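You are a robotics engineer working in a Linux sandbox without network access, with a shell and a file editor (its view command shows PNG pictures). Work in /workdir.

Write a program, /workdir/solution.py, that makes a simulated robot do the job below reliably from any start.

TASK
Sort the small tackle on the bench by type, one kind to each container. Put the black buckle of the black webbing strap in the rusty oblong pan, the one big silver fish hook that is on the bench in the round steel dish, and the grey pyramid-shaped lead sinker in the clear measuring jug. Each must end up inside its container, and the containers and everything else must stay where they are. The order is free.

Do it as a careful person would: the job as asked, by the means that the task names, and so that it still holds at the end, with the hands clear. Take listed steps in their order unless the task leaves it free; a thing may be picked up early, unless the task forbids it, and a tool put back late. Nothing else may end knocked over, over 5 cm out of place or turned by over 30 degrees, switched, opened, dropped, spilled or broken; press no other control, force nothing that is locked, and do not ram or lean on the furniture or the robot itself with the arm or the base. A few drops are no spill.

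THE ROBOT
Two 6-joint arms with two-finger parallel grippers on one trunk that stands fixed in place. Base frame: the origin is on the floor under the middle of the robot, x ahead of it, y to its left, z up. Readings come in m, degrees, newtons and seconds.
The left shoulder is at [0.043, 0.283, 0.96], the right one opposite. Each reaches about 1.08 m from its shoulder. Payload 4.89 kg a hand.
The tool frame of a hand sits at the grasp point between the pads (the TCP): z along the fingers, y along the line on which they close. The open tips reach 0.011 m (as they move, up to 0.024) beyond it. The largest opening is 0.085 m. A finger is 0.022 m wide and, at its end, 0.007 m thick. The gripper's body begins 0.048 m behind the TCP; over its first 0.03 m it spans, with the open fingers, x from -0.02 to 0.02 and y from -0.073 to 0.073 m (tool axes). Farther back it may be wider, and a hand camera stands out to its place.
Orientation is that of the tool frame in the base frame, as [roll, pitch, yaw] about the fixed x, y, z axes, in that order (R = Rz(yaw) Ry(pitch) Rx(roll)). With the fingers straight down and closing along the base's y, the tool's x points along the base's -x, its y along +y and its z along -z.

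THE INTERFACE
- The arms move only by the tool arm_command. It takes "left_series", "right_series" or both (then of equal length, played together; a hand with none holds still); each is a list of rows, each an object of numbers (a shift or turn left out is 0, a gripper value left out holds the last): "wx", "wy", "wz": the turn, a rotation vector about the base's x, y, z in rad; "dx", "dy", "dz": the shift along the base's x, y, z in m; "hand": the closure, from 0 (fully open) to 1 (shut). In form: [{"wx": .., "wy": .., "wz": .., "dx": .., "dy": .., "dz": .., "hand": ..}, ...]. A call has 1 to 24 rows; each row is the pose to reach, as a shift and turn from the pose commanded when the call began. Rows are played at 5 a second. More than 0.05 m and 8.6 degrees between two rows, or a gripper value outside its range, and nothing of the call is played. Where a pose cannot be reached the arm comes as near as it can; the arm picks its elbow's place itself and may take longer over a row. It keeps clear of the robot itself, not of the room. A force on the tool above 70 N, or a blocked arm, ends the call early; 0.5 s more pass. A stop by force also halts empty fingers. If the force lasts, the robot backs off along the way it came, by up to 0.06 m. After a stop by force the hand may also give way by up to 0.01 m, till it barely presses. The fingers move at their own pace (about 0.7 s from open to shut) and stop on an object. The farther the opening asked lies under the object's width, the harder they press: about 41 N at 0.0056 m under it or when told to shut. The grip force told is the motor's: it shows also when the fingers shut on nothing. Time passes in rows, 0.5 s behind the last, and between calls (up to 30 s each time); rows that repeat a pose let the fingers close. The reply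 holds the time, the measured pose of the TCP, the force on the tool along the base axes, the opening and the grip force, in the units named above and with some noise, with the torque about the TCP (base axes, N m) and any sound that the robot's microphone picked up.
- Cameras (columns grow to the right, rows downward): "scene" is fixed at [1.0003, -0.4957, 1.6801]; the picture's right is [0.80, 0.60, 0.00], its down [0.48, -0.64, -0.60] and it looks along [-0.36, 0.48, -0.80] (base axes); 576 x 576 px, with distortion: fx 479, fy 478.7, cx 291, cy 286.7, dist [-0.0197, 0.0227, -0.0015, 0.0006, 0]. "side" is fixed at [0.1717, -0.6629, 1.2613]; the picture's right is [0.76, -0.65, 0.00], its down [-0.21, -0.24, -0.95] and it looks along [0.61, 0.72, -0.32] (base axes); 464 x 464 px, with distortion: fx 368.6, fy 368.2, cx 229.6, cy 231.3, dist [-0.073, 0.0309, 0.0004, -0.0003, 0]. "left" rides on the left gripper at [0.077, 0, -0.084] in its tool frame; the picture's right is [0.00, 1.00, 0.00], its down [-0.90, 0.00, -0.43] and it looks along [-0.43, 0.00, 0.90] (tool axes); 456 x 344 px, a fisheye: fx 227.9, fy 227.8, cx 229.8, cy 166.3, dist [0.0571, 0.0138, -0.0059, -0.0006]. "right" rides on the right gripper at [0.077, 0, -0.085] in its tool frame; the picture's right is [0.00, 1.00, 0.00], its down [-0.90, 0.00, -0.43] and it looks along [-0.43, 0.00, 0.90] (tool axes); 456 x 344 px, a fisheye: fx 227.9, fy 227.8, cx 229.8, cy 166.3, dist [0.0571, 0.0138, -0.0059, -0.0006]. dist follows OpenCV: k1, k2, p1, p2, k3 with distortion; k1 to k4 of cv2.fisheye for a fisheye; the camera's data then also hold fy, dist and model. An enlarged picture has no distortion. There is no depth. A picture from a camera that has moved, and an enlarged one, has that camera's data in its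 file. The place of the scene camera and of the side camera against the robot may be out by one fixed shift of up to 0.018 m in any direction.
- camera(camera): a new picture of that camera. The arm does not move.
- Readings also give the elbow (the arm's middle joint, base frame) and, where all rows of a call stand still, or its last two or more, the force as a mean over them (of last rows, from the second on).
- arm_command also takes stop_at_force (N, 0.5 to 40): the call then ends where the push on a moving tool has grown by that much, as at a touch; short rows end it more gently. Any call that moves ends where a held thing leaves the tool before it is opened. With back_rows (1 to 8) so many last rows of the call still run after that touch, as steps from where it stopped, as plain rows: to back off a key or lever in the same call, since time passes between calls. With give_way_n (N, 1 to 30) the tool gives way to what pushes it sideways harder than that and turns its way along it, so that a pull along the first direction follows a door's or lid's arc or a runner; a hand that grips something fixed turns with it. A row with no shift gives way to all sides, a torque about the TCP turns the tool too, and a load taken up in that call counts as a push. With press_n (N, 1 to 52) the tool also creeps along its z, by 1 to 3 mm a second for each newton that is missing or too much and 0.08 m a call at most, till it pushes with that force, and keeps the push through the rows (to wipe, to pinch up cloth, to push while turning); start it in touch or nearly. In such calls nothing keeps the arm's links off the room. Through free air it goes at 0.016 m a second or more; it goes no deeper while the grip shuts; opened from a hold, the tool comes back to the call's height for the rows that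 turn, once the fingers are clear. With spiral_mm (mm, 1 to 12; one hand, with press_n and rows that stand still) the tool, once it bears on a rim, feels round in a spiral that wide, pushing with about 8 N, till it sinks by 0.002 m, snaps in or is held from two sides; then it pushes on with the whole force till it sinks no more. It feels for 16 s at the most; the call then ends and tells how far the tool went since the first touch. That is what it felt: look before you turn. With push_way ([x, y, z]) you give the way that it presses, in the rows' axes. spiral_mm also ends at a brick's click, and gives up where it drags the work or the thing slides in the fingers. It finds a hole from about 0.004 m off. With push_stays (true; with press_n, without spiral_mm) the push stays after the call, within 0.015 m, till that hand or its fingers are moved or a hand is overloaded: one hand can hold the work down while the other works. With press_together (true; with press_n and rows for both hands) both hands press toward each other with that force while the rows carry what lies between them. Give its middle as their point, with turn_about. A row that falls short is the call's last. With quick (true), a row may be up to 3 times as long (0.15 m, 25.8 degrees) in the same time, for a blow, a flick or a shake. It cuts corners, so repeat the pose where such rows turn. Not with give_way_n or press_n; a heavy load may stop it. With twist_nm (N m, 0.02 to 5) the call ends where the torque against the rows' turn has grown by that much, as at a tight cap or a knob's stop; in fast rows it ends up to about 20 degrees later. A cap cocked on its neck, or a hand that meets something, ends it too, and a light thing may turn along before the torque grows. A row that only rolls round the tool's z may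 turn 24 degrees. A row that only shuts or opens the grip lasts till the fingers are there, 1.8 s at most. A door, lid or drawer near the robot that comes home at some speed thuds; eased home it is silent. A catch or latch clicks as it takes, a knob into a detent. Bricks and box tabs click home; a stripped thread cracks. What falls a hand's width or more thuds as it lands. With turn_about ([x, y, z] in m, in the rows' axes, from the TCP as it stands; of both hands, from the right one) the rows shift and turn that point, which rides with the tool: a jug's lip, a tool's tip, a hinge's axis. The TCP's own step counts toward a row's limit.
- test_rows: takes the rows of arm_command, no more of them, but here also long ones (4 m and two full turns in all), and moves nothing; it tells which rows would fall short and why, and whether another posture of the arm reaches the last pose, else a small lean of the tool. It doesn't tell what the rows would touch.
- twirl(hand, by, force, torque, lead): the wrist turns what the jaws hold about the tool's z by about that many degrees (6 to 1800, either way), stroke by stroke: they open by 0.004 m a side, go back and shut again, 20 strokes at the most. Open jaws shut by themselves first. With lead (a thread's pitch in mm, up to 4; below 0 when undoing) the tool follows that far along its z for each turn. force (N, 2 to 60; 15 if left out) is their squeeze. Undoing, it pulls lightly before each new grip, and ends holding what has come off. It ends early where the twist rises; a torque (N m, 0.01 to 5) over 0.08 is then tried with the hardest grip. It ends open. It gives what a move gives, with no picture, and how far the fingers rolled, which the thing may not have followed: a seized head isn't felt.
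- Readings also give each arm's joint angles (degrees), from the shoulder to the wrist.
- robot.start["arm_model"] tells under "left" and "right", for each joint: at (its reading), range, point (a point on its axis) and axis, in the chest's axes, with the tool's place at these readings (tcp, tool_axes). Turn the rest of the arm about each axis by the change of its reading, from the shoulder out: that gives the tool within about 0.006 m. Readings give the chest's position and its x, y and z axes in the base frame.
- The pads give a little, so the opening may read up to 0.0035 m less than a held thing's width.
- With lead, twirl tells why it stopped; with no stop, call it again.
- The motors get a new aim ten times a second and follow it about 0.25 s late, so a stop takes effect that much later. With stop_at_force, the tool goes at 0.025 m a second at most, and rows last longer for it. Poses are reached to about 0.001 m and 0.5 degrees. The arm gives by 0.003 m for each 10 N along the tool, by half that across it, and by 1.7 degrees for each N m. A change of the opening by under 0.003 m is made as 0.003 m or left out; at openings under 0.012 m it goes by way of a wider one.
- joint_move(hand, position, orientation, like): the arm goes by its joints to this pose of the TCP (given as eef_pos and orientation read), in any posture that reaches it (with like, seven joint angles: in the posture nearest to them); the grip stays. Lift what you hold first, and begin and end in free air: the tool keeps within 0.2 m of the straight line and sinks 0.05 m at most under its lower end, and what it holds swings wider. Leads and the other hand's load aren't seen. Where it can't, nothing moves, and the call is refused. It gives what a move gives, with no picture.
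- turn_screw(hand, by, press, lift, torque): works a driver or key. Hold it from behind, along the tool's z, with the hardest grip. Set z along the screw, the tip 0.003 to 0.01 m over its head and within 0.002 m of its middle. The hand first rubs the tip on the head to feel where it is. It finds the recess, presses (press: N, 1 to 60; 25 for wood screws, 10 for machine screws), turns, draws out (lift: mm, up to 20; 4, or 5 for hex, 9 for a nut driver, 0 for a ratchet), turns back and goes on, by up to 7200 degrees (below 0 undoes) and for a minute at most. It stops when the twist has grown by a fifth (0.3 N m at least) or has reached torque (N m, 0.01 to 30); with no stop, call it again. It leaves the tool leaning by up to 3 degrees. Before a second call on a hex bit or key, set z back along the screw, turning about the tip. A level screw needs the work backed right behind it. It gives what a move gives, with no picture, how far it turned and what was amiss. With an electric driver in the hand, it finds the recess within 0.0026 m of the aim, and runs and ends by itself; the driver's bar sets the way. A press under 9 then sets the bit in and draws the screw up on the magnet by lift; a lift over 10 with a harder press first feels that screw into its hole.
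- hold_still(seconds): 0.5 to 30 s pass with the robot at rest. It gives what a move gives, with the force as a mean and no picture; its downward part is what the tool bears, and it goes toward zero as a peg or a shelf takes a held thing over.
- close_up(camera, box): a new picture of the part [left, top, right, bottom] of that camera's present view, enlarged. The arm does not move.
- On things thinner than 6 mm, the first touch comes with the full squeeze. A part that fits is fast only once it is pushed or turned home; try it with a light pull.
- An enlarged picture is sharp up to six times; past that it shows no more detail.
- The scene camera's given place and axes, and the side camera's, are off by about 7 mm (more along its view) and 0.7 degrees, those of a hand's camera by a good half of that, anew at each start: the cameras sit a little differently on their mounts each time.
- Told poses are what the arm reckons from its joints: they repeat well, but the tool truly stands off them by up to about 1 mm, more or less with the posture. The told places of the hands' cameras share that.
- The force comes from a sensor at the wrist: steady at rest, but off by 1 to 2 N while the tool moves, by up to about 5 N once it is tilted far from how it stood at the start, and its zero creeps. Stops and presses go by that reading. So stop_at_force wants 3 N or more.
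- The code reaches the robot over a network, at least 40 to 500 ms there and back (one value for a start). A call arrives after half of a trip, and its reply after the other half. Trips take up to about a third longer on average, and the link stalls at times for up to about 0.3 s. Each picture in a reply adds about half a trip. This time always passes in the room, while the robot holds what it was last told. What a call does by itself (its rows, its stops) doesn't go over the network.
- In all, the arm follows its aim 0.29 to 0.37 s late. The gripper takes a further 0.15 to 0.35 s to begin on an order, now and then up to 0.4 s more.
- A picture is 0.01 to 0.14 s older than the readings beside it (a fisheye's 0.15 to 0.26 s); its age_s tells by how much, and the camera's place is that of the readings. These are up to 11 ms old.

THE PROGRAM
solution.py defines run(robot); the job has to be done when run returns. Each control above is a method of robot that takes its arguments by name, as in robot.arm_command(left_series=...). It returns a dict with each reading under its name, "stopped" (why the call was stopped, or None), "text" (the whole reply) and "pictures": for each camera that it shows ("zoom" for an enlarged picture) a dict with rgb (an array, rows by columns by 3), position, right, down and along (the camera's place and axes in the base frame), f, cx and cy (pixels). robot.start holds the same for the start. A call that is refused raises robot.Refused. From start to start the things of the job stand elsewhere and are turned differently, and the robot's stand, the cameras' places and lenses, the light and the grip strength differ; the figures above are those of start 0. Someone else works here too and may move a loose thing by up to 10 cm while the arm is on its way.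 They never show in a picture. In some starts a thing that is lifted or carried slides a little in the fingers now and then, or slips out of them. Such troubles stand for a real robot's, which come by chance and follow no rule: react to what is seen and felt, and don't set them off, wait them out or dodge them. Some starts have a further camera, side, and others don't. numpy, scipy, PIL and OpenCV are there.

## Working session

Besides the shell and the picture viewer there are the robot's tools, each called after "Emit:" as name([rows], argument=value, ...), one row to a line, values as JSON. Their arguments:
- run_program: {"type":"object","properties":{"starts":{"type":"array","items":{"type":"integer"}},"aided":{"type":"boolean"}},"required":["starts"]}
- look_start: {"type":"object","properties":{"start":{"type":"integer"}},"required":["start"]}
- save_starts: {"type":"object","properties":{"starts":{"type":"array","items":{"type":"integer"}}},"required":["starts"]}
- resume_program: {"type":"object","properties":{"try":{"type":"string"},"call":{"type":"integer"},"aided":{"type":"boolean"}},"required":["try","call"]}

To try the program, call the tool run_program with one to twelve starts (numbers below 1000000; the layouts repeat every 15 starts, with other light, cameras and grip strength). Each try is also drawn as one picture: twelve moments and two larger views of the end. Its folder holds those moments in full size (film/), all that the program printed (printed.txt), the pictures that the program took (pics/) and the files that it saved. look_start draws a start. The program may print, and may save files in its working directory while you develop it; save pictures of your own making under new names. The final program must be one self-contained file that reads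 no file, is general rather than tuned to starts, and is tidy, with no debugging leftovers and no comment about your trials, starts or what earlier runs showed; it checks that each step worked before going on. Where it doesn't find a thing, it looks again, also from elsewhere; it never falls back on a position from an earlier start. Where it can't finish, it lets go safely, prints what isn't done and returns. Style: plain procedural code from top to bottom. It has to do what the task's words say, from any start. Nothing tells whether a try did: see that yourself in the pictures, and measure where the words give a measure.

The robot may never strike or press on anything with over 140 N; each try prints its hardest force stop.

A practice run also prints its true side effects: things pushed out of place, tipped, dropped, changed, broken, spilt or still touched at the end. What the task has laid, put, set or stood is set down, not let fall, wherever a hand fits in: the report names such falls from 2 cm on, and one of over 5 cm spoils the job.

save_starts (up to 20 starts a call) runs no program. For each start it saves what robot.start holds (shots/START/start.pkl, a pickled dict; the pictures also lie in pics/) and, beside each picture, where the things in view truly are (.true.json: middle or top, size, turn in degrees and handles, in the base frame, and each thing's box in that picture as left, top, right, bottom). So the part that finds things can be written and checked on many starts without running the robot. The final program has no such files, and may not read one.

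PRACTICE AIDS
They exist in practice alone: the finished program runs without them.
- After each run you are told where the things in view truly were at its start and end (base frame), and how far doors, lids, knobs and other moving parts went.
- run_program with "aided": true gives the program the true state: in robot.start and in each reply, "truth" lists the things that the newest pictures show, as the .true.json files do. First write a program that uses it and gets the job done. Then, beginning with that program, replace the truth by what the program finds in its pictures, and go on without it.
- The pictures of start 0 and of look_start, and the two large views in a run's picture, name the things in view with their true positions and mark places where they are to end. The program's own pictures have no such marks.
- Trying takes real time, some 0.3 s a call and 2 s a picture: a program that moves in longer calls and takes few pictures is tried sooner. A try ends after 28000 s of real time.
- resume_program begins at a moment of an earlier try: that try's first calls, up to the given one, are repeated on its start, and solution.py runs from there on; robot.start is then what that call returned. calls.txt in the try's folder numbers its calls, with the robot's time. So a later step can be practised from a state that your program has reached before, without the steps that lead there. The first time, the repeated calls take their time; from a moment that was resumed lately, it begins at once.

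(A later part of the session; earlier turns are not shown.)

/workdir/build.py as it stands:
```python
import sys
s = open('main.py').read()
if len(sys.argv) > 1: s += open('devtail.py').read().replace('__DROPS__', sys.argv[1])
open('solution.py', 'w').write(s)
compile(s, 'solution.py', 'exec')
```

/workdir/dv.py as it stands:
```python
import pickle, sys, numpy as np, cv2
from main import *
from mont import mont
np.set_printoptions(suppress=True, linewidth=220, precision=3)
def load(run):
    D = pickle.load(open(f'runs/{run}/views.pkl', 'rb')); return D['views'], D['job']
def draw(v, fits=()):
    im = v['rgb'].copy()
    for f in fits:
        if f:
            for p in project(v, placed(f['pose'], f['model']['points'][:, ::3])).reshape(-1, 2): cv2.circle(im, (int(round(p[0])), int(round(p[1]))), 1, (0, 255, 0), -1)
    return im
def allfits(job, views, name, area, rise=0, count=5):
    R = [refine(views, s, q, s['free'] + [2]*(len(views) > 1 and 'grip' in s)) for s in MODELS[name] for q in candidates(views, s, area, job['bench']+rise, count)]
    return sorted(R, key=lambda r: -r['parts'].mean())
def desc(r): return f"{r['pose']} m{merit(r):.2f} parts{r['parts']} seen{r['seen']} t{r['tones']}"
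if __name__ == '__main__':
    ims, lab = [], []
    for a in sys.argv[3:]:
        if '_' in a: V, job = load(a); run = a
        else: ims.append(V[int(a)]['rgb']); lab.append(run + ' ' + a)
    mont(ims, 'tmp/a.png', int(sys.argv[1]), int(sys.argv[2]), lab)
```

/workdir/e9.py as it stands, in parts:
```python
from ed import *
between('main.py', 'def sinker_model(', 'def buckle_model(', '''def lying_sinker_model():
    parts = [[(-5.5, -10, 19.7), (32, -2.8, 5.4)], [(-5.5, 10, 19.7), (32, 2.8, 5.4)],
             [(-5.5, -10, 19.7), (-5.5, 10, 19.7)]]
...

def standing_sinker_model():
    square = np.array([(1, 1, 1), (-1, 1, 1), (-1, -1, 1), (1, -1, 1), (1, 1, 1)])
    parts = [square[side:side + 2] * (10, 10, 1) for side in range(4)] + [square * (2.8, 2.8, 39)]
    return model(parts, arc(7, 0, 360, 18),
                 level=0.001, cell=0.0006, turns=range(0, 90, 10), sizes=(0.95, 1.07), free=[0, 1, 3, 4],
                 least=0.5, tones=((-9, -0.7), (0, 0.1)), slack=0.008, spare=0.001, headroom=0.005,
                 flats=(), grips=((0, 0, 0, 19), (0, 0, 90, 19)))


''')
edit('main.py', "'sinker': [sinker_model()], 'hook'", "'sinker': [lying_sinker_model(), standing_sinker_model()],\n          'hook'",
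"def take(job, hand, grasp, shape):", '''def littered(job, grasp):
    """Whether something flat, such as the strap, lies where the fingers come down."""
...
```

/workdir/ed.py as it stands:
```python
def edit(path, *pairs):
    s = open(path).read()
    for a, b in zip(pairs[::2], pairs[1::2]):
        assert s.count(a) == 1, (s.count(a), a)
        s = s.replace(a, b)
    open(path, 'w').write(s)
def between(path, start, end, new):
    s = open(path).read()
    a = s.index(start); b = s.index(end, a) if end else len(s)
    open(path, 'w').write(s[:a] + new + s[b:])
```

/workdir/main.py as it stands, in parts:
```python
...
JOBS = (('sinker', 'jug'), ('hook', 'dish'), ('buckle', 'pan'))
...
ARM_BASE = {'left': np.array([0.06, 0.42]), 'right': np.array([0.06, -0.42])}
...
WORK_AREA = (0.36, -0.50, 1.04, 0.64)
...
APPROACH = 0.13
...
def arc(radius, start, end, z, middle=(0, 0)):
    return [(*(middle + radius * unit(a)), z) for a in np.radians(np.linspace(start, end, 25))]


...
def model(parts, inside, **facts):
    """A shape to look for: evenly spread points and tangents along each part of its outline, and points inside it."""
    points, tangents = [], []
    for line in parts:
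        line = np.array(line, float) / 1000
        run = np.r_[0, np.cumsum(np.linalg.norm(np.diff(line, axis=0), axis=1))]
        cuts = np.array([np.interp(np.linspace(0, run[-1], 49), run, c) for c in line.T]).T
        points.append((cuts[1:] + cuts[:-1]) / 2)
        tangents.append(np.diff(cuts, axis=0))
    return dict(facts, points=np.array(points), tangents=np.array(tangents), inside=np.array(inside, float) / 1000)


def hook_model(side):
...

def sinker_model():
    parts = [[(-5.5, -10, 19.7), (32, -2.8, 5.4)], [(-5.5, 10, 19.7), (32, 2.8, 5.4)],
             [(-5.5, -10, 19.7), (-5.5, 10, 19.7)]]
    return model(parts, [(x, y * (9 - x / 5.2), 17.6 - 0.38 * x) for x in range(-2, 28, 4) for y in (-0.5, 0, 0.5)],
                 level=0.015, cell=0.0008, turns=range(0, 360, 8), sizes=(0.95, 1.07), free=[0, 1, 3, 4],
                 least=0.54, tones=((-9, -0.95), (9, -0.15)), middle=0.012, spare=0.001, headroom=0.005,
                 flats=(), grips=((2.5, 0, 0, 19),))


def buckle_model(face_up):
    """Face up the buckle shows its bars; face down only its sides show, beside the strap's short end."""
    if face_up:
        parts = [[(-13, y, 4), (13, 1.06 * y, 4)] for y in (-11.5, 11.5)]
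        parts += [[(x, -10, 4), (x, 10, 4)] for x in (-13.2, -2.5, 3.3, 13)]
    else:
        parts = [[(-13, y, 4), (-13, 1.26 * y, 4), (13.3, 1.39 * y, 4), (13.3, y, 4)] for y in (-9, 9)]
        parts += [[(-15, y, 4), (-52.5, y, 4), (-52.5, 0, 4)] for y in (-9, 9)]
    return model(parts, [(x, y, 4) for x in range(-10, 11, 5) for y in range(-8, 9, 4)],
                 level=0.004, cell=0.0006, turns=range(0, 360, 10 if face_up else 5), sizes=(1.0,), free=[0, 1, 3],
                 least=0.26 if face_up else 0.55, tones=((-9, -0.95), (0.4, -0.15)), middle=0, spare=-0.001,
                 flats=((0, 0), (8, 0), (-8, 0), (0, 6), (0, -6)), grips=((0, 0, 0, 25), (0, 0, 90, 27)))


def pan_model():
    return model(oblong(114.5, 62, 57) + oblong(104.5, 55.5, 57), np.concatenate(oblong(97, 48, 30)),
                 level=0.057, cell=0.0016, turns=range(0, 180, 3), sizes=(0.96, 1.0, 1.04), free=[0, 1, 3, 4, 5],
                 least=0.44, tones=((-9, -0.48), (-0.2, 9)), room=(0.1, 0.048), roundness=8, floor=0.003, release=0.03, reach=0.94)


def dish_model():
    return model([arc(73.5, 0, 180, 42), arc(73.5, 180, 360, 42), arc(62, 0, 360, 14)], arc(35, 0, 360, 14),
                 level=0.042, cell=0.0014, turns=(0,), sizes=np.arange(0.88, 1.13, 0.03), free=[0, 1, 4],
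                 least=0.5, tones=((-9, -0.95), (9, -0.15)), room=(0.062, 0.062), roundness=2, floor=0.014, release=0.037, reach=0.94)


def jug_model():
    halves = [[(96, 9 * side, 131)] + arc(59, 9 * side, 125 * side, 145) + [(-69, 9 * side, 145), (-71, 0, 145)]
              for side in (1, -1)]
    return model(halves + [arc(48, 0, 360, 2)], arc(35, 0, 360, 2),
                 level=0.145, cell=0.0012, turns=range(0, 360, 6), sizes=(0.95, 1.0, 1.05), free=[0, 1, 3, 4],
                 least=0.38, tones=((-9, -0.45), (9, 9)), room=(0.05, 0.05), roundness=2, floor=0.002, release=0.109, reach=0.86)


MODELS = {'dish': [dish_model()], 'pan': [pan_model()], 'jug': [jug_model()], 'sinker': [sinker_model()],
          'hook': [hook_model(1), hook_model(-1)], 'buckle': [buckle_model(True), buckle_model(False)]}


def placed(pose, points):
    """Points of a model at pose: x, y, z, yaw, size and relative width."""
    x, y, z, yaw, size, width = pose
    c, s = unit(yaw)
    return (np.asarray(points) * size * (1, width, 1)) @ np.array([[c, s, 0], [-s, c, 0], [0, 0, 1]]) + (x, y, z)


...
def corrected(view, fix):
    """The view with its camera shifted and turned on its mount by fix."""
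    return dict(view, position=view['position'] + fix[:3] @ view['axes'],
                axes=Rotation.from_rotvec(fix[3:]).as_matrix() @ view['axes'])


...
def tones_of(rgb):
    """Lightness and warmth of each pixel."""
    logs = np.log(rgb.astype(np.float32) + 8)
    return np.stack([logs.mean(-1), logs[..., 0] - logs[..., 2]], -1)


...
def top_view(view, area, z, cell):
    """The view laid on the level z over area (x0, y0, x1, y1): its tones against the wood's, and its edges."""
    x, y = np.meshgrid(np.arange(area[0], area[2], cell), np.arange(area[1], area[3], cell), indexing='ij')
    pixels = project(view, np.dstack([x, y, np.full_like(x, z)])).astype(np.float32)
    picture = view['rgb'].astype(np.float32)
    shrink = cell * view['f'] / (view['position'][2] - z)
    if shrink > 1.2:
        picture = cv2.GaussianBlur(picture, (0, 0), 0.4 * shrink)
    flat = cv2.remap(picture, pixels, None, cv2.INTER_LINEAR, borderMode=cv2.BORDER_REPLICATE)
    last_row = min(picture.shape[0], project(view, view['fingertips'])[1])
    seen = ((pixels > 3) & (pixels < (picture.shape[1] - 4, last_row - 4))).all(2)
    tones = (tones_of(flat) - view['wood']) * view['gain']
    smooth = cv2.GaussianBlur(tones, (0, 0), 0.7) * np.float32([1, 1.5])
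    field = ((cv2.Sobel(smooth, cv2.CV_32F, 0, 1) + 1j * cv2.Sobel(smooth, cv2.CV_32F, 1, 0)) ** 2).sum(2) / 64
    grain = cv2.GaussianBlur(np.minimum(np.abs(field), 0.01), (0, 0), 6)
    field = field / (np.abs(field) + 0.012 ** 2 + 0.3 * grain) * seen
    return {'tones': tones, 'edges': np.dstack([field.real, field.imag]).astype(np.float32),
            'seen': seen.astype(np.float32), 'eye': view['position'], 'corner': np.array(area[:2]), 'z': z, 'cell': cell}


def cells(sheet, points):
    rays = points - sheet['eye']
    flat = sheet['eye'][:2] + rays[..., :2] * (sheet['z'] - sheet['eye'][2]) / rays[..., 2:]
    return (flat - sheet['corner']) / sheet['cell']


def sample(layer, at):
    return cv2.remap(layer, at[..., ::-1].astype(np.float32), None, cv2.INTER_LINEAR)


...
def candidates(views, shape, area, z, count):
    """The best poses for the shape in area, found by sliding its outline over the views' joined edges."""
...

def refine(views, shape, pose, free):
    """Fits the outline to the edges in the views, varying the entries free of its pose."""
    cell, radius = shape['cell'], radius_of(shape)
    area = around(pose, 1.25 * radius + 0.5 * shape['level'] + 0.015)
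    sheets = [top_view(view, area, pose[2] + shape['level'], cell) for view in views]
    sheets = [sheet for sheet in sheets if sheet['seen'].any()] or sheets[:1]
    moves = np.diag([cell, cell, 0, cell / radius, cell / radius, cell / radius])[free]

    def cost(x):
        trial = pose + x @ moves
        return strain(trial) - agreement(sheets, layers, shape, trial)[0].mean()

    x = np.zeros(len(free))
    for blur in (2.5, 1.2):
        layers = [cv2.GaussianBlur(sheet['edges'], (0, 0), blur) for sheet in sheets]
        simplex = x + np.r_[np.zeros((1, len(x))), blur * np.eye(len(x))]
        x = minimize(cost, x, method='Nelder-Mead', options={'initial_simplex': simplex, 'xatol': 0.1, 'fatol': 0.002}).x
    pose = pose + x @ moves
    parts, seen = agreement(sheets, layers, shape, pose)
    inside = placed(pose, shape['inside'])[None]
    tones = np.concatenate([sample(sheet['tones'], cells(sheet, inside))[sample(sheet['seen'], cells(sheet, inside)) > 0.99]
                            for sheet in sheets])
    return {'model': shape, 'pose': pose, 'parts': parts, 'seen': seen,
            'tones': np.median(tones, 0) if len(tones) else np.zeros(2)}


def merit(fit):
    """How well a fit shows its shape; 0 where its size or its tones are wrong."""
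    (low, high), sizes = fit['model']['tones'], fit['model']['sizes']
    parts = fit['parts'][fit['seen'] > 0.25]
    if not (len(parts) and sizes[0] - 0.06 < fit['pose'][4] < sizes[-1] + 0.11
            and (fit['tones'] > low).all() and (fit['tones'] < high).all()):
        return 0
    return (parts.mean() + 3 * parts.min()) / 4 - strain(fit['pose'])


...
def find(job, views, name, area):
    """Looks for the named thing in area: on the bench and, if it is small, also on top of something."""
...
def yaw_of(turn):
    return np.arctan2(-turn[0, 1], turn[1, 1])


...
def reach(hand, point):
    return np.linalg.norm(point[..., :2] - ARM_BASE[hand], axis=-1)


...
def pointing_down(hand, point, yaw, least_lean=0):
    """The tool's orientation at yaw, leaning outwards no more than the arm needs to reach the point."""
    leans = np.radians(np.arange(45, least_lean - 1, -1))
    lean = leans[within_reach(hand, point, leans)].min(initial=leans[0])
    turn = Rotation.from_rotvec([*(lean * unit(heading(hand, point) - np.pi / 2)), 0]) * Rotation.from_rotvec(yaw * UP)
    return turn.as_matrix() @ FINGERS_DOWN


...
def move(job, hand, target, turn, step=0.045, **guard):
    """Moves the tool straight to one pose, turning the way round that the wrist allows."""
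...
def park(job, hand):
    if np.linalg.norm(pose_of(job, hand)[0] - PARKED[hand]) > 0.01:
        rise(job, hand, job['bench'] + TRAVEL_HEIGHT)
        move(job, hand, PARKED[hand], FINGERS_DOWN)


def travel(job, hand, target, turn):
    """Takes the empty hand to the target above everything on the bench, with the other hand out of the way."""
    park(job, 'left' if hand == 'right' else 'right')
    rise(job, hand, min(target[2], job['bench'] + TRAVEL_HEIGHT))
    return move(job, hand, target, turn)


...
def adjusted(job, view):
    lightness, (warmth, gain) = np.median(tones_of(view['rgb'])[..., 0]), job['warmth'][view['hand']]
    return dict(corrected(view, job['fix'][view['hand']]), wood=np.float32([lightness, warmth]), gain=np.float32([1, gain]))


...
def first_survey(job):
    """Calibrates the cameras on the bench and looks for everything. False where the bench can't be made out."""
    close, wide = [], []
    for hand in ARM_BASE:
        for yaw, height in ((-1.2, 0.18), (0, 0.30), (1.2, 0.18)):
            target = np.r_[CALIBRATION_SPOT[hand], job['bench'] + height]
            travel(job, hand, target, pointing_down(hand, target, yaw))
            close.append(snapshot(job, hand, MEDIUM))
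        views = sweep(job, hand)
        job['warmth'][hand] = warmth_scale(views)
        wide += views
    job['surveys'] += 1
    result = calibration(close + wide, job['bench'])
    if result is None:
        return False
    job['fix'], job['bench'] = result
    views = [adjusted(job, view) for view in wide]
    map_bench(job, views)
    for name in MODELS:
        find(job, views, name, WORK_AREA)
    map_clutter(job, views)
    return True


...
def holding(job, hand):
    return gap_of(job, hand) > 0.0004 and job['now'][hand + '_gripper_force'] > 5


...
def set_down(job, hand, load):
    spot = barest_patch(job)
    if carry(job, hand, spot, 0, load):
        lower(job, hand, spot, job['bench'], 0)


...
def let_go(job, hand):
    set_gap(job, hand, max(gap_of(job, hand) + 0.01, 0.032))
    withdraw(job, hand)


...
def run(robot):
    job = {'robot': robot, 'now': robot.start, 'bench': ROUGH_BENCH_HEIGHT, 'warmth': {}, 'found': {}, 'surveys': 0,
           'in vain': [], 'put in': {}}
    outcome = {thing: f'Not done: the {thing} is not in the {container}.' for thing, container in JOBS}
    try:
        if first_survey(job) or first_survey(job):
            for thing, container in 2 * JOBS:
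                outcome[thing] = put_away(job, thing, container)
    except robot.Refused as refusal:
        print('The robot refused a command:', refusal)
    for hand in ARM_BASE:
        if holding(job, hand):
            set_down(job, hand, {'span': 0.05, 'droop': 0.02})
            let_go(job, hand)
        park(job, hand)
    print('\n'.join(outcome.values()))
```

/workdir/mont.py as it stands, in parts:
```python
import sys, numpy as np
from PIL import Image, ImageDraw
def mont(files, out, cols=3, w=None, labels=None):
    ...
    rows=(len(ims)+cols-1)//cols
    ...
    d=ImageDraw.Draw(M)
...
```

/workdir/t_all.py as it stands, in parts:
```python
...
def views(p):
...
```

View /workdir/tmp/a.png

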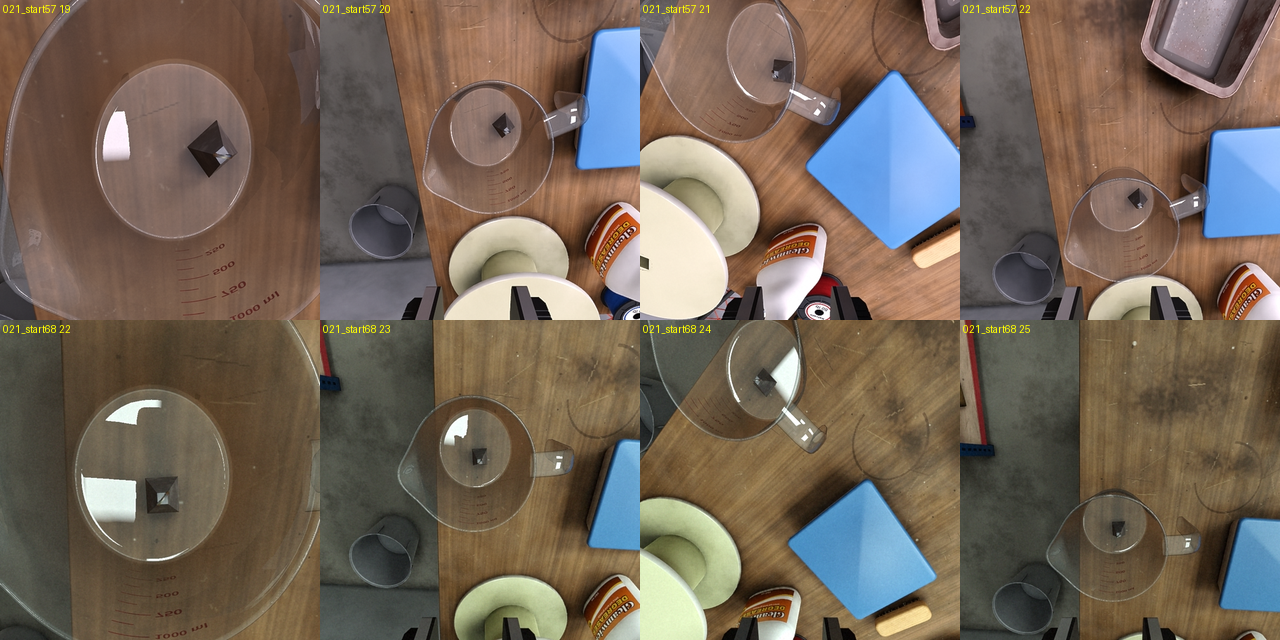

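```bash
cd /workdir && cp main.py main_old5.py && python - <<'E'
from ed import *
edit('main.py',
'''def sinker_model():
''','''def lying_sinker_model():
''',
'''def buckle_model(face_up):''','''def standing_sinker_model():
    """From above it is a dark square with its diagonals and a light tip."""
    square = np.array([(1, 1, 1), (-1, 1, 1), (-1, -1, 1), (1, -1, 1), (1, 1, 1)])
    base, top = square * (10.3, 10.3, 0.5), square * (2.8, 2.8, 39)
    parts = [base[:3], base[2:]] + [[base[i], *top[i:i + 3], base[i + 2]] for i in (0, 1)]
    return model(parts, arc(7, 0, 360, 18), tip=square[:4] * (0.0018, 0.0018, 0.039),
                 level=0, cell=0.0006, turns=range(0, 90, 10), sizes=(1.03,), free=[0, 1, 3, 4],
                 least=0.28, tones=((-9, -0.7), (0.1, 0.1)), middle=0, spare=0.001, headroom=0.005,
                 flats=(), grips=((0, 0, 0, 19), (0, 0, 90, 19)))


def buckle_model(face_up):''',
'''MODELS = {'dish': [dish_model()], 'pan': [pan_model()], 'jug': [jug_model()], 'sinker': [sinker_model()],
          'hook': [hook_model(1), hook_model(-1)], 'buckle': [buckle_model(True), buckle_model(False)]}''',
'''MODELS = {'dish': [dish_model()], 'pan': [pan_model()], 'jug': [jug_model()],
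          'sinker': [lying_sinker_model(), standing_sinker_model()], 'hook': [hook_model(1), hook_model(-1)],
          'buckle': [buckle_model(True), buckle_model(False)]}''',
'''def refine(views, shape, pose, free):''','''def tones_at(sheets, points):
    at = [cells(sheet, points[None]) for sheet in sheets]
    tones = np.concatenate([sample(sheet['tones'], a)[sample(sheet['seen'], a) > 0.99] for sheet, a in zip(sheets, at)])
    return np.median(tones, 0) if len(tones) else np.zeros(2)


def refine(views, shape, pose, free):''',
'''    inside = placed(pose, shape['inside'])[None]
    tones = np.concatenate([sample(sheet['tones'], cells(sheet, inside))[sample(sheet['seen'], cells(sheet, inside)) > 0.99]
                            for sheet in sheets])
    return {'model': shape, 'pose': pose, 'parts': parts, 'seen': seen,
            'tones': np.median(tones, 0) if len(tones) else np.zeros(2)}
''','''    tones = tones_at(sheets, placed(pose, shape['inside']))
    tip_shows = 'tip' not in shape or tones_at(sheets, placed(pose, shape['tip']))[0] > tones[0] + 0.25
    return {'model': shape, 'pose': pose, 'parts': parts, 'seen': seen, 'tones': tones, 'tip shows': tip_shows}
''',
'''    if not (len(parts) and sizes[0] - 0.06 < fit['pose'][4] < sizes[-1] + 0.11
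''','''    if not (len(parts) and sizes[0] - 0.06 < fit['pose'][4] < sizes[-1] + 0.11 and fit['tip shows']
''')
E
cat > t_aa.py <<'E'
from dv import *
import re, glob
from multiprocessing import Pool
S = MODELS['sinker'][1]
def one(run):
    V, job = load(run); out = []
    for l in open(f'runs/{run}/log.txt'):
        m = re.match(r'FIND sinker \[([\d, ]+)\] \[([^\]]*)\] (.*)', l)
        if not m: continue
        ids = [int(i) for i in m.group(1).split(',')]; area = tuple(map(float, m.group(2).split())); views = [V[i] for i in ids]
        if 'gain' not in views[0]: return ''
        T = [t for v in views for t in v.get('truth') or [] if 'sinker' in t['name']]
        for z in (0, 0.06):
            R = [refine(views, S, q, S['free']) for q in candidates(views, S, area, job['bench'] + z, 16 if len(ids) > 1 else 8)]
            r = max([r for r in R], key=lambda r: merit(r) * (r['seen'].mean() > .95))
            old = m.group(3); mo = re.search(r' (m\S+)', old)
            if merit(r) > 0.22:
                d = f" d{1000*np.linalg.norm(r['pose'][:2]-T[0]['centre'][:2]):.0f}t{T[0]['tilt']}" if T else ''
                out.append(f"{ids[0]}{'^' if z else ''}:{merit(r):.2f} s{r['pose'][4]:.2f} l{r['tones'][0]:.1f}{d}" + (f" (old {mo.group(1)})" if mo else ''))
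            if mo: break
    return run + ' ' + ' | '.join(out) if out else ''
if __name__ == '__main__':
    cv2.setNumThreads(0)
    runs = sorted(p.split('/')[1] for a in sys.argv[1:] for p in glob.glob(f'runs/{a}*/views.pkl'))
    with Pool(2) as p:
        for s in p.imap(one, runs):
            if s: print(s, flush=True)
E
time python t_aa.py 017 018 021
```

```text
017_start37 19:0.27 s1.06 l-0.2 | 20:0.48 s1.06 l-0.4 | 21:0.29 s1.10 l-0.5 | 22:0.31 s1.07 l-0.5 | 23:0.47 s1.08 l-0.5 | 35:0.27 s1.06 l-0.2 | 36:0.40 s1.08 l-0.4 | 37:0.29 s1.11 l-0.4 | 37^:0.31 s0.97 l-0.4 | 38:0.34 s1.07 l-0.5 | 39:0.46 s1.08 l-0.5
017_start41 3:0.23 s1.09 l-0.4 (old m0.73)
018_start41 3:0.24 s1.10 l-0.4 (old m0.72)
018_start53 3:0.25 s1.01 l-0.6 (old m0.67)
018_start54 22:0.41 s1.02 l-0.3 | 23:0.42 s1.01 l-0.5 | 24:0.26 s1.02 l0.0 | 26:0.37 s1.04 l-0.5 | 38:0.40 s1.03 l-0.3 | 39:0.42 s1.01 l-0.5 | 40:0.24 s1.03 l-0.6 | 42:0.37 s1.04 l-0.5
021_start57 19:0.39 s1.07 l-0.6 | 20:0.47 s1.08 l-0.6 | 21:0.43 s1.08 l-0.6 | 22:0.44 s1.09 l-0.5 | 22^:0.22 s1.02 l-0.6 | 23:0.43 s1.09 l-0.6 | 35:0.37 s1.08 l-0.5 | 36:0.46 s1.07 l-0.7 | 38:0.44 s1.10 l-0.7 | 39:0.44 s1.09 l-0.6
021_start66 19:0.24 s1.02 l-0.4 (old m0.76)
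021_start68 22:0.38 s0.98 l-0.4 | 23:0.35 s0.99 l-0.5 | 24:0.43 s1.01 l-0.5 | 25:0.40 s1.01 l-0.5 | 26:0.45 s1.01 l-0.3 | 38:0.38 s0.98 l-0.4 | 39:0.34 s0.99 l-0.5 | 40:0.41 s1.01 l-0.6 | 41:0.38 s1.01 l-0.5 | 42:0.42 s1.02 l-0.3
real	1m32.803s
user	2m43.288s
sys	0m10.968s
```

```bash
cd /workdir && time python t_aa.py 019 020 | cut -c1-1100; python dv.py 4 320 017_start43 19 20 21 22
```

```text
019_start24 19^:0.22 s1.06 l-1.3 d19t101 | 21:0.28 s1.09 l-0.6 d141t101 | 22:0.58 s1.00 l-1.4 d2t101 | 35:0.27 s1.09 l-0.6 d141t101 | 36:0.58 s0.99 l-1.3 d3t101 | 97:0.49 s1.00 l-0.9 d1t101
019_start43 19^:0.22 s0.98 l-0.6 d180t101
019_start45 22:0.23 s1.03 l-0.6 d6t89
020_start36 27:0.26 s1.05 l-0.3 d5t101 | 28:0.26 s1.03 l-1.1 d51t101 | 55:0.25 s1.06 l-0.3 d5t101
020_start41 3:0.23 s1.09 l-0.4 d95t5 (old m0.71)
020_start43 70:0.25 s0.98 l-0.0 d167t101
020_start45 30^:0.28 s1.12 l-0.2 d9t89 | 58:0.35 s0.99 l-0.3 d2t101 | 59:0.38 s1.01 l-0.7 d2t101 | 66:0.40 s0.99 l-0.3 d1t101 | 67:0.32 s0.99 l-0.3 d2t101 | 69:0.48 s0.99 l-0.3 d2t101 | 70:0.48 s1.01 l-0.5 d2t101 | 71:0.39 s1.01 l-0.7 d2t101 | 80:0.40 s0.99 l-0.3 d1t101 | 81:0.30 s0.98 l-0.4 d1t101 | 83:0.50 s1.00 l-0.3 d2t101 | 84:0.49 s1.02 l-0.5 d1t101 | 85:0.41 s1.02 l-0.6 d1t101 | 94:0.41 s0.99 l-0.3 d1t101 | 95:0.30 s0.99 l-0.4 d1t101 | 96:0.24 s1.00 l-0.5 d1t101 | 97:0.49 s0.99 l-0.3 d2t101 | 98:0.48 s1.02 l-0.5 d1t101 | 99:0.42 s1.02 l-0.6 d1t101 | 132:0.50 s1.01 l-0.7 d2t101 | 146:0.34 s1.01 l-0.6 d1t101 | 164:0.41 s1.00 l-0.3 d2t101 | 165:0.41 s1.01 l-0.4 d2t101 | 166:0.46 s1.03 l-0.3 d2t101 | 167:0.55 s1.02 l-0.3 d2t101 | 168:0.48 s1.03 l-0.5 d1t101 | 174:0.35 s0.99 l-0.4 d2t101 | 175:0.35 s0.99 l-0.5 d2t101 | 176:0.44 s1.01 l-0.5 d2t101 | 177:0.44 s1.00 l-0.4 d2t101 | 178:0.47 s1.00 l-0.5 d2t101 | 179:0.33 s1.00 l-0.6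 d2t101
020_start47 42^:0.22 s1.07 l-0.9 d30t89 | 47^:0.22 s1.08 l-0.9 d20t89 | 56^:0.22 s1.01 l-0.7 d27t89 | 64^:0.22 s1.01 l-0.7 d101t89 | 116:0.22 s1.04 l-0.9 d262t89 | 119^:0.25 s1.00 l-0.0 d8t89 | 130:0.23 s1.04 l-0.9 d262t89
real	3m6.653s
user	5m32.126s
sys	0m17.609s
```

View /workdir/tmp/a.png

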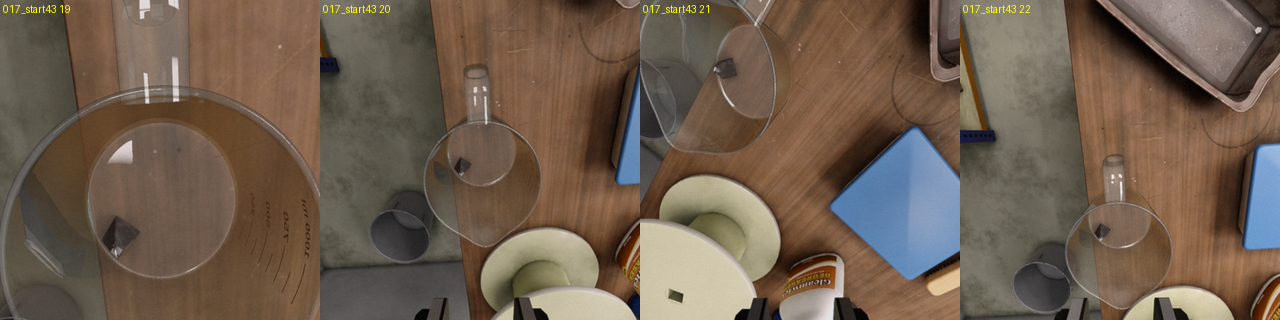

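```bash
cd /workdir && sed -i 's/least=0.28, tones=((-9, -0.7), (0.1, 0.1))/least=0.29, tones=((-9, -0.7), (0.1, 0.1))/' main.py && python build.py '{}' && grep -n close_up runs/020_start45/calls.txt | sed -n '58,60p'; grep -n close_up runs/019_start24/calls.txt | sed -n '19,23p'; python story.py 020_start45 sinker | cut -c1-600 | head -8;  python story.py 019_start24 sinker | cut -c1-400 | head -3
```

```text
210:210 404.5 s close_up
212:212 407.9 s close_up
214:214 411.4 s close_up
61:61 164.0 s close_up
64:64 169.3 s close_up
67:67 179.0 s close_up
70:70 188.5 s close_up
72:72 193.2 s close_up
020_start45 <T 569,31,9 t4> 3:566,47m.74 15:567,48m.75 16:567,48m.74 G180/0/95w02 touch22 GOT DROP@567,45,24
 <T 811,-86,4 t162> x18 x19 20:816,-102m.54 x21 miss; x23 24:816,-102m.62 x25 G180/-17/90w02 G-180/17/-169w048 touch19 miss; <T 838,-74,6 t89> 27:828,-88m.78 28:828,-88m.78 G180/-32/43w02 touch24 GOT DROP@787,-109,36
 <T 763,-200,6 t89> x30..x34 L31:764,-190 miss; x40..x44 L41:766,-196 G-180/-32/-110w02 G-180/0/-162w048 touch25 GOT SLIP@795,-186,44
 <T 791,-191,6 t89> 50:788,-174m.75 51:788,-174m.75 G-180/-17/-93w02 G-180/17/-178w048 touch16 GOT touch28 setdown
 <T 692,-23,6 t89> 53:690,-6m.77 54:689,-6m.76 G180/0/106w02 touch22 GOT DROP@690,-9,24
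 <T 761,-69,23 t101> x56..x60 L57:760,-66 L61:762,-66 G180/0/178w02 touch22 GOT touch25 setdown
 <T 699,-21,23 t101> x66..x85 END
 x94..x99 L99:530,204 x107..x111 L108:526,-72 miss; x117..x121 L118:552,-276 L122:552,-276 G-180/32/-178w02 G-180/32/-156w048 touch19 miss; x127..x146 L146:534,202 x154..x158 L155:700,-20 G180/0/121w02 touch22 GOT DROP@700,-21,24
019_start24 <T 465,272,9 t4> 3:448,268m.74 15:448,268m.74 16:448,268m.73 G-180/0/-166w02 touch23 GOT DROP@451,268,30
 <T 559,-103,23 t101> x18..x37 END
 x96..x115 END
```

Emit:
resume_program(try="020_start45", call=209, aided=true)

```text
start 45: the program ran to its end; ended at 676 s after 133 calls; force stops 0; side effects: none; picture: runs/022_start45/film.png
truly, at the start (base frame, m): strap buckle middle [0.652, 0.255, 0.801], turned -46.0 degrees; rusty loaf pan middle [0.655, -0.231, 0.826], turned -175.0 degrees; big fishing hook middle [0.713, 0.153, 0.798], turned -143.0 degrees; steel parts dish middle [0.888, 0.227, 0.819], turned 180.0 degrees; small lead pyramid sinker middle [0.569, 0.031, 0.806], turned 6.0 degrees; measuring jug middle [0.889, -0.248, 0.869], turned -11.0 degrees
truly, at the end (base frame, m): strap buckle middle [0.592, -0.242, 0.807], turned -53.0 degrees; rusty loaf pan middle [0.632, -0.241, 0.826], turned -178.0 degrees; big fishing hook middle [0.887, 0.227, 0.813], turned -145.0 degrees; steel parts dish middle [0.888, 0.227, 0.819], turned 180.0 degrees; small lead pyramid sinker middle [0.887, -0.241, 0.824], turned 116.0 degrees; measuring jug middle [0.903, -0.244, 0.869], turned -18.0 degrees
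truly, parts that move: drive head switch turns from 0 (shut) to 48 (open) degrees: -0 at the start, -0 to -0 on the way, -0 at the end; speed dial turns from 0 (shut) to 240 (open) degrees: 0 at the start, 0 to 0 on the way, 0 at the end; counter zero key slides from 0 (shut) to 2 (open) mm: -0 at the start, -0 to -0 on the way, -0 at the end; tool drawer slides from 0 (shut) to 320 (open) mm: 0 at the start, 0 to 0 on the way, 0 at the end; take-up switch turns from 0 (shut) to 48 (open) degrees: -0 at the start, -0 to -0 on the way, -0 at the end; power switch turns from 0 (shut) to 48 (open) degrees: -0 at the start, -0 to -0 on the way, -0 at the end; kitchen scale tare button slides from 0 (shut) to 2 (open) mm: -0 at the start, -0 to -0 on the way, -0 at the end; degreaser bottle trigger turns from 0 (shut) to 20 (open) degrees: -0 at the start, -0 to -0 on the way, -0 at the end
The sinker lies in the jug.
The hook lies in the dish.
The buckle lies in the pan.
 cpu 65
```

Emit:
resume_program(try="019_start24", call=63, aided=true)

```text
start 24: the program ran to its end; ended at 666 s after 181 calls; force stops 0; side effects: none; picture: runs/023_start24/film.png
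truly, at the start (base frame, m): strap buckle middle [0.643, 0.007, 0.812], turned -111.0 degrees; rusty loaf pan middle [0.511, -0.173, 0.835], turned 96.0 degrees; big fishing hook middle [0.531, 0.362, 0.81], turned 64.0 degrees; steel parts dish middle [0.755, 0.289, 0.828], turned 156.0 degrees; small lead pyramid sinker middle [0.465, 0.272, 0.817], turned 104.0 degrees; measuring jug middle [0.713, -0.209, 0.88], turned 175.0 degrees; drive head switch middle [0.783, 0.428, 0.898], turned to -0.0 degrees (shut 0.0, open 48.0); speed dial middle [0.79, 0.496, 0.889], turned to 0.0 degrees (shut 0.0, open 240.0); take-up switch middle [0.78, 0.563, 0.898], turned to -0.0 degrees (shut 0.0, open 48.0); counter zero key middle [0.851, 0.424, 0.879], slid to -0.0 (shut 0.0, open 0.002); black webbing strap middle [0.64, -0.026, 0.811], its own corners [[0.671, 0.054, 0.808], [0.654, 0.06, 0.808], [0.63, -0.005, 0.809], [0.615, -0.016, 0.809]], 87% lying open
truly, at the end (base frame, m): strap buckle middle [0.516, -0.212, 0.818], turned -179.0 degrees; rusty loaf pan middle [0.51, -0.173, 0.835], turned 97.0 degrees; big fishing hook middle [0.758, 0.289, 0.823], turned 65.0 degrees; steel parts dish middle [0.755, 0.289, 0.828], turned 156.0 degrees; small lead pyramid sinker middle [0.559, -0.103, 0.831], turned 144.0 degrees; measuring jug middle [0.713, -0.209, 0.88], turned 175.0 degrees
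truly, parts that move: drive head switch turns from 0 (shut) to 48 (open) degrees: -0 at the start, -0 to -0 on the way, -0 at the end; speed dial turns from 0 (shut) to 240 (open) degrees: 0 at the start, 0 to 0 on the way, 0 at the end; take-up switch turns from 0 (shut) to 48 (open) degrees: -0 at the start, -0 to -0 on the way, -0 at the end; counter zero key slides from 0 (shut) to 2 (open) mm: -0 at the start, -0 to -0 on the way, -0 at the end; tool drawer slides from 0 (shut) to 320 (open) mm: 0 at the start, 0 to 0 on the way, 0 at the end; power switch turns from 0 (shut) to 48 (open) degrees: -0 at the start, -0 to -0 on the way, -0 at the end; degreaser bottle trigger turns from 0 (shut) to 20 (open) degrees: -0 at the start, -0 to -0 on the way, -0 at the end; tackle drawer slides from 0 (shut) to 320 (open) mm: 0 at the start, 0 to 0 on the way, 0 at the end
Not done: the sinker is not found.
The hook lies in the dish.
The buckle lies in the pan.
no-s*5 cpu 143
```

```bash
cd /workdir && awk 'length>120{print FILENAME": "FNR": "length": "$0}' main.py; python - <<'E'
import ast,re
s=open('main.py').read(); t=ast.parse(s)
names=[n.name for n in t.body if isinstance(n,ast.FunctionDef)]
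for n in t.body:
    if isinstance(n,ast.Assign): names+=[x.id for tg in n.targets for x in ast.walk(tg) if isinstance(x,ast.Name)]
    if isinstance(n,(ast.Import,ast.ImportFrom)): names+=[a.asname or a.name for a in n.names]
loads=[x.id for x in ast.walk(t) if isinstance(x,ast.Name) and isinstance(x.ctx,ast.Load)]
print('unused',[n for n in names if n not in loads])
for f in t.body:
    if isinstance(f,ast.FunctionDef):
        L={x.id for x in ast.walk(f) if isinstance(x,ast.Name) and isinstance(x.ctx,ast.Load)}
        S={x.id for x in ast.walk(f) if isinstance(x,ast.Name) and isinstance(x.ctx,ast.Store)}|{a.arg for a in f.args.args}
        u=S-L-{'_'}
        if u: print(f.name,'unused',u)
        sh=S&set(names)
        if sh: print(f.name,'shadows',sh)
E
python story.py 022_start45 sinker; python - <<'E'
from dv import *
V,job=load('022_start45')
last=None
for v in V:
    for t in v.get('truth') or []:
        if 'jug' in t['name'] and t['centre']!=last: last=t['centre']; print(v['id'],last)
E
grep -B3 -A3 "PLACE \['.*'sinker'" runs/022_start45/log.txt | cut -c1-220
```

```text
main.py: 120: 131:                  least=0.44, tones=((-9, -0.48), (-0.2, 9)), room=(0.1, 0.048), roundness=8, floor=0.003, release=0.03, reach=0.94)
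main.py: 126: 134:                  least=0.5, tones=((-9, -0.95), (9, -0.15)), room=(0.062, 0.062), roundness=2, floor=0.014, release=0.037, reach=0.94)
main.py: 134: 129:                  least=0.38, tones=((-9, -0.45), (9, 9)), room=(0.05, 0.05), roundness=2, floor=0.002, release=0.109, reach=0.86)
main.py: 269: 121:             'seen': seen.astype(np.float32), 'eye': view['position'], 'corner': np.array(area[:2]), 'z': z, 'cell': cell}
main.py: 358: 121:         x = minimize(cost, x, method='Nelder-Mead', options={'initial_simplex': simplex, 'xatol': 0.1, 'fatol': 0.002}).x
main.py: 667: 122:             'position': np.array(picture['position']), 'axes': np.array([picture[k] for k in ('right', 'down', 'along')]),
main.py: 673: 124:     return dict(corrected(view, job['fix'][view['hand']]), wood=np.float32([lightness, warmth]), gain=np.float32([1, gain]))
main.py: 803: 124:     if (travel(job, hand, above, pointing_down(hand, above, yaw_of(turn))) and move(job, hand, tcp - APPROACH * along, turn)
unused []
model shadows {'run'}
022_start45 <T 761,-69,21 t101> 3:763,-68m.43 15:763,-69m.39 16:763,-69m.43 G180/0/-152w019 touch21 GOT PLACED
 <T 887,-241,25 t101> 19:889,-241m.48 END
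 31:890,-241m.47 END

0 [0.903, -0.244, 0.869]
FIND jug [17] [0] [ 0.8897 -0.2412  0.      5.9471  1.0062  1.    ] m0.68 [0.63 0.71 0.68] [ 0.21 -0.22]
   move right t=517.2 p=[ 0.8894 -0.2408  0.1799] o=[-179.8, 0.0, -154.8] F=[0.0, -0.3, -0.4] gap=0.0195 gf=20.2 stop=None off=1.0 
   move right t=521.9 p=[ 0.8898 -0.2413  0.1089] o=[179.7, 0.1, -155.3] F=[0.0, -0.2, -0.7] gap=0.0195 gf=19.9 stop=None off=0.2 {'stop_at_force': 3}
PLACE ['right', 'sinker', 'jug'] True
   grip right t=523.1 p=[ 0.8898 -0.2413  0.1089] o=[179.7, 0.1, -155.3] F=[-0.1, -0.3, 0.0] gap=0.0317 gf=0.2 stop=None
   move right t=525.0 p=[ 0.8896 -0.2413  0.1784] o=[179.7, 0.1, -155.3] F=[0.3, -0.4, -0.2] gap=0.0317 gf=0.0 stop=None off=0.7 
   move right t=526.4 p=[ 0.8898 -0.2413  0.2208] o=[-179.6, 1.0, -155.3] F=[-0.1, -0.4, -0.7] gap=0.0317 gf=0.0 stop=None off=0.8 
```

```bash
cd /workdir && python - <<'E'
from ed import *
edit('main.py',
'''    """A shape to look for: evenly spread points and tangents along each part of its outline, and points inside it."""
''','''    """A shape to look for: evenly spread points and tangents along each part of its outline, and points inside it.

    For the search, the facts give the level of its edges, the cell size, the turns and sizes to try, the entries of
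    its pose that are free, the least merit and the limits of its tones.
    Tackle has a middle, grips (x, y, direction, width), the height to spare under the fingertips and flats to push on.
    A container has the room inside and its roundness, the heights of floor and release, and the far arm's reach.
    """
''',
'''        run = np.r_[0, np.cumsum(np.linalg.norm(np.diff(line, axis=0), axis=1))]
        cuts = np.array([np.interp(np.linspace(0, run[-1], 49), run, c) for c in line.T]).T
''','''        length = np.r_[0, np.cumsum(np.linalg.norm(np.diff(line, axis=0), axis=1))]
        cuts = np.array([np.interp(np.linspace(0, length[-1], 49), length, c) for c in line.T]).T
''',
'''(-0.2, 9)), room=(0.1, 0.048)''','''(-0.2, 9)),
                 room=(0.1, 0.048)''',
'''(9, -0.15)), room=(0.062, 0.062)''','''(9, -0.15)),
                 room=(0.062, 0.062)''',
'''(9, 9)), room=(0.05, 0.05)''','''(9, 9)),
                 room=(0.05, 0.05)''',
'''    return {'tones': tones, 'edges': np.dstack([field.real, field.imag]).astype(np.float32),
            'seen': seen.astype(np.float32), 'eye': view['position'], 'corner': np.array(area[:2]), 'z': z, 'cell': cell}
''','''    return {'tones': tones, 'edges': np.float32(np.dstack([field.real, field.imag])), 'seen': np.float32(seen),
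            'eye': view['position'], 'corner': np.array(area[:2]), 'z': z, 'cell': cell}
''',
'''        simplex = x + np.r_[np.zeros((1, len(x))), blur * np.eye(len(x))]
        x = minimize(cost, x, method='Nelder-Mead', options={'initial_simplex': simplex, 'xatol': 0.1, 'fatol': 0.002}).x
''','''        options = {'initial_simplex': x + blur * np.eye(len(x) + 1, len(x), -1), 'xatol': 0.1, 'fatol': 0.002}
        x = minimize(cost, x, method='Nelder-Mead', options=options).x
''',
'''            'position': np.array(picture['position']), 'axes': np.array([picture[k] for k in ('right', 'down', 'along')]),
            'fingertips': tcp + turn @ (0.012, 0, 0.026)}
''','''            'axes': np.array([picture[axis] for axis in ('right', 'down', 'along')]),
            'position': np.array(picture['position']), 'fingertips': tcp + turn @ (0.012, 0, 0.026)}
''',
'''    lightness, (warmth, gain) = np.median(tones_of(view['rgb'])[..., 0]), job['warmth'][view['hand']]
    return dict(corrected(view, job['fix'][view['hand']]), wood=np.float32([lightness, warmth]), gain=np.float32([1, gain]))
''','''    """The view with its camera's true seat and the tones of its wood."""
    warmth, gain = job['warmth'][view['hand']]
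    wood = np.float32([np.median(tones_of(view['rgb'])[..., 0]), warmth])
    return dict(corrected(view, job['fix'][view['hand']]), wood=wood, gain=np.float32([1, gain]))
''',
'''    if (travel(job, hand, above, pointing_down(hand, above, yaw_of(turn))) and move(job, hand, tcp - APPROACH * along, turn)
''','''    if (travel(job, hand, above, pointing_down(hand, above, yaw_of(turn)))
            and move(job, hand, tcp - APPROACH * along, turn)
''',
'''        if first_survey(job) or first_survey(job):
            for thing, container in 2 * JOBS:
''','''        if first_survey(job) or first_survey(job):
            # The second round checks that each thing is still in its container, and puts it back if it isn't.
            for thing, container in 2 * JOBS:
''',
'''    for hand in ARM_BASE:
        if holding(job, hand):
            set_down(job, hand, {'span': 0.05, 'droop': 0.02})
            let_go(job, hand)
        park(job, hand)
''','''    for hand in ARM_BASE:
        try:
            if holding(job, hand):
                set_down(job, hand, {'span': 0.05, 'droop': 0.02})
                let_go(job, hand)
            park(job, hand)
        except robot.Refused as refusal:
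            print(f'The {hand} hand could not be taken clear:', refusal)
''')
E
awk 'length>120{print FNR": "length}' main.py; python build.py && cmp main.py solution.py && python -c "import solution" && grep -n "open(\|pickle\|truth\|DEV" solution.py; tail -28 solution.py; python - <<'E'
from dv import *
V,job=load('021_start57')
job['found']={}
for n in MODELS: print(n, find(job,[V[i] for i in (3,4,5,6,10,11,12,13)],n,WORK_AREA), job['found'][n]['pose'])
E
```

```text
            transfer(job, thing, container)
        else:
            misses += 1
            if misses == 2:
                return f'Not done: the {thing} is not found.'
    return f'Not done: the {thing} could not be brought into the {container}.'


def run(robot):
    job = {'robot': robot, 'now': robot.start, 'bench': ROUGH_BENCH_HEIGHT, 'warmth': {}, 'found': {}, 'surveys': 0,
           'in vain': [], 'put in': {}}
    outcome = {thing: f'Not done: the {thing} is not in the {container}.' for thing, container in JOBS}
    try:
        if first_survey(job) or first_survey(job):
            # The second round checks that each thing is still in its container, and puts it back if it isn't.
            for thing, container in 2 * JOBS:
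                outcome[thing] = put_away(job, thing, container)
    except robot.Refused as refusal:
        print('The robot refused a command:', refusal)
    for hand in ARM_BASE:
        try:
            if holding(job, hand):
                set_down(job, hand, {'span': 0.05, 'droop': 0.02})
                let_go(job, hand)
            park(job, hand)
        except robot.Refused as refusal:
            print(f'The {hand} hand could not be taken clear:', refusal)
    print('\n'.join(outcome.values()))
dish True [0.701 0.259 0.806 0.    1.004 1.   ]
pan True [ 0.596 -0.122  0.806  2.799  1.007  0.999]
jug True [ 0.854 -0.234  0.806  2.003  1.004  1.   ]
sinker True [0.469 0.239 0.806 5.581 1.119 1.   ]
hook True [0.465 0.018 0.806 1.731 1.056 1.   ]
buckle True [0.571 0.096 0.806 6.129 1.    1.   ]
```

```bash
cd /workdir && python - <<'E'
import re,glob,numpy as np
from main import MODELS
for n in MODELS:
    R=[]
    for p in sorted(glob.glob('runs/01[1-9]*/log.txt')+glob.glob('runs/021*/log.txt')):
        for l in open(p):
            m=re.match(rf'FIND {n} \[3, 4[^\]]*\] \[[^\]]*\] (.*)',l)
            if m:
                q=re.match(r'\[([^\]]*)\] m(\S+) \[[^\]]*\] \[([^\]]*)\]',m.group(1))
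                if q: R.append([float(q.group(1).split()[4]),float(q.group(2)),*map(float,q.group(3).split())])
                else: print('miss',n,p)
                break
    R=np.array(R); s=MODELS[n][0]
    print(n,len(R),'min',R.min(0),'max',R.max(0),'limits',round(s['sizes'][0]-.06,2),round(s['sizes'][-1]+.11,2),s['least'],s['tones'])
E
```

```text
dish 64 min [ 0.9467  0.76    0.34   -0.58  ] max [ 1.0841  0.82    1.     -0.37  ] limits 0.82 1.23 0.5 ((-9, -0.95), (9, -0.15))
pan 64 min [ 0.9599  0.52   -0.92   -0.34  ] max [ 1.0328  0.73   -0.48   -0.1   ] limits 0.9 1.15 0.44 ((-9, -0.48), (-0.2, 9))
jug 64 min [ 0.9955  0.45   -0.18   -0.27  ] max [1.0116 0.73   0.18   0.01  ] limits 0.89 1.16 0.38 ((-9, -0.45), (9, 9))
sinker 64 min [ 0.9832  0.67    0.04   -0.64  ] max [ 1.1232  0.78    0.39   -0.44  ] limits 0.89 1.18 0.54 ((-9, -0.95), (9, -0.15))
hook 64 min [ 0.942  0.52   0.04  -0.47 ] max [ 1.0661  0.67    0.71   -0.2   ] limits 0.89 1.16 0.45 ((-9, -0.95), (9, -0.08))
buckle 64 min [ 1.    0.38 -0.99 -0.65] max [ 1.    0.73 -0.1  -0.45] limits 0.94 1.11 0.26 ((-9, -0.95), (0.4, -0.15))
```

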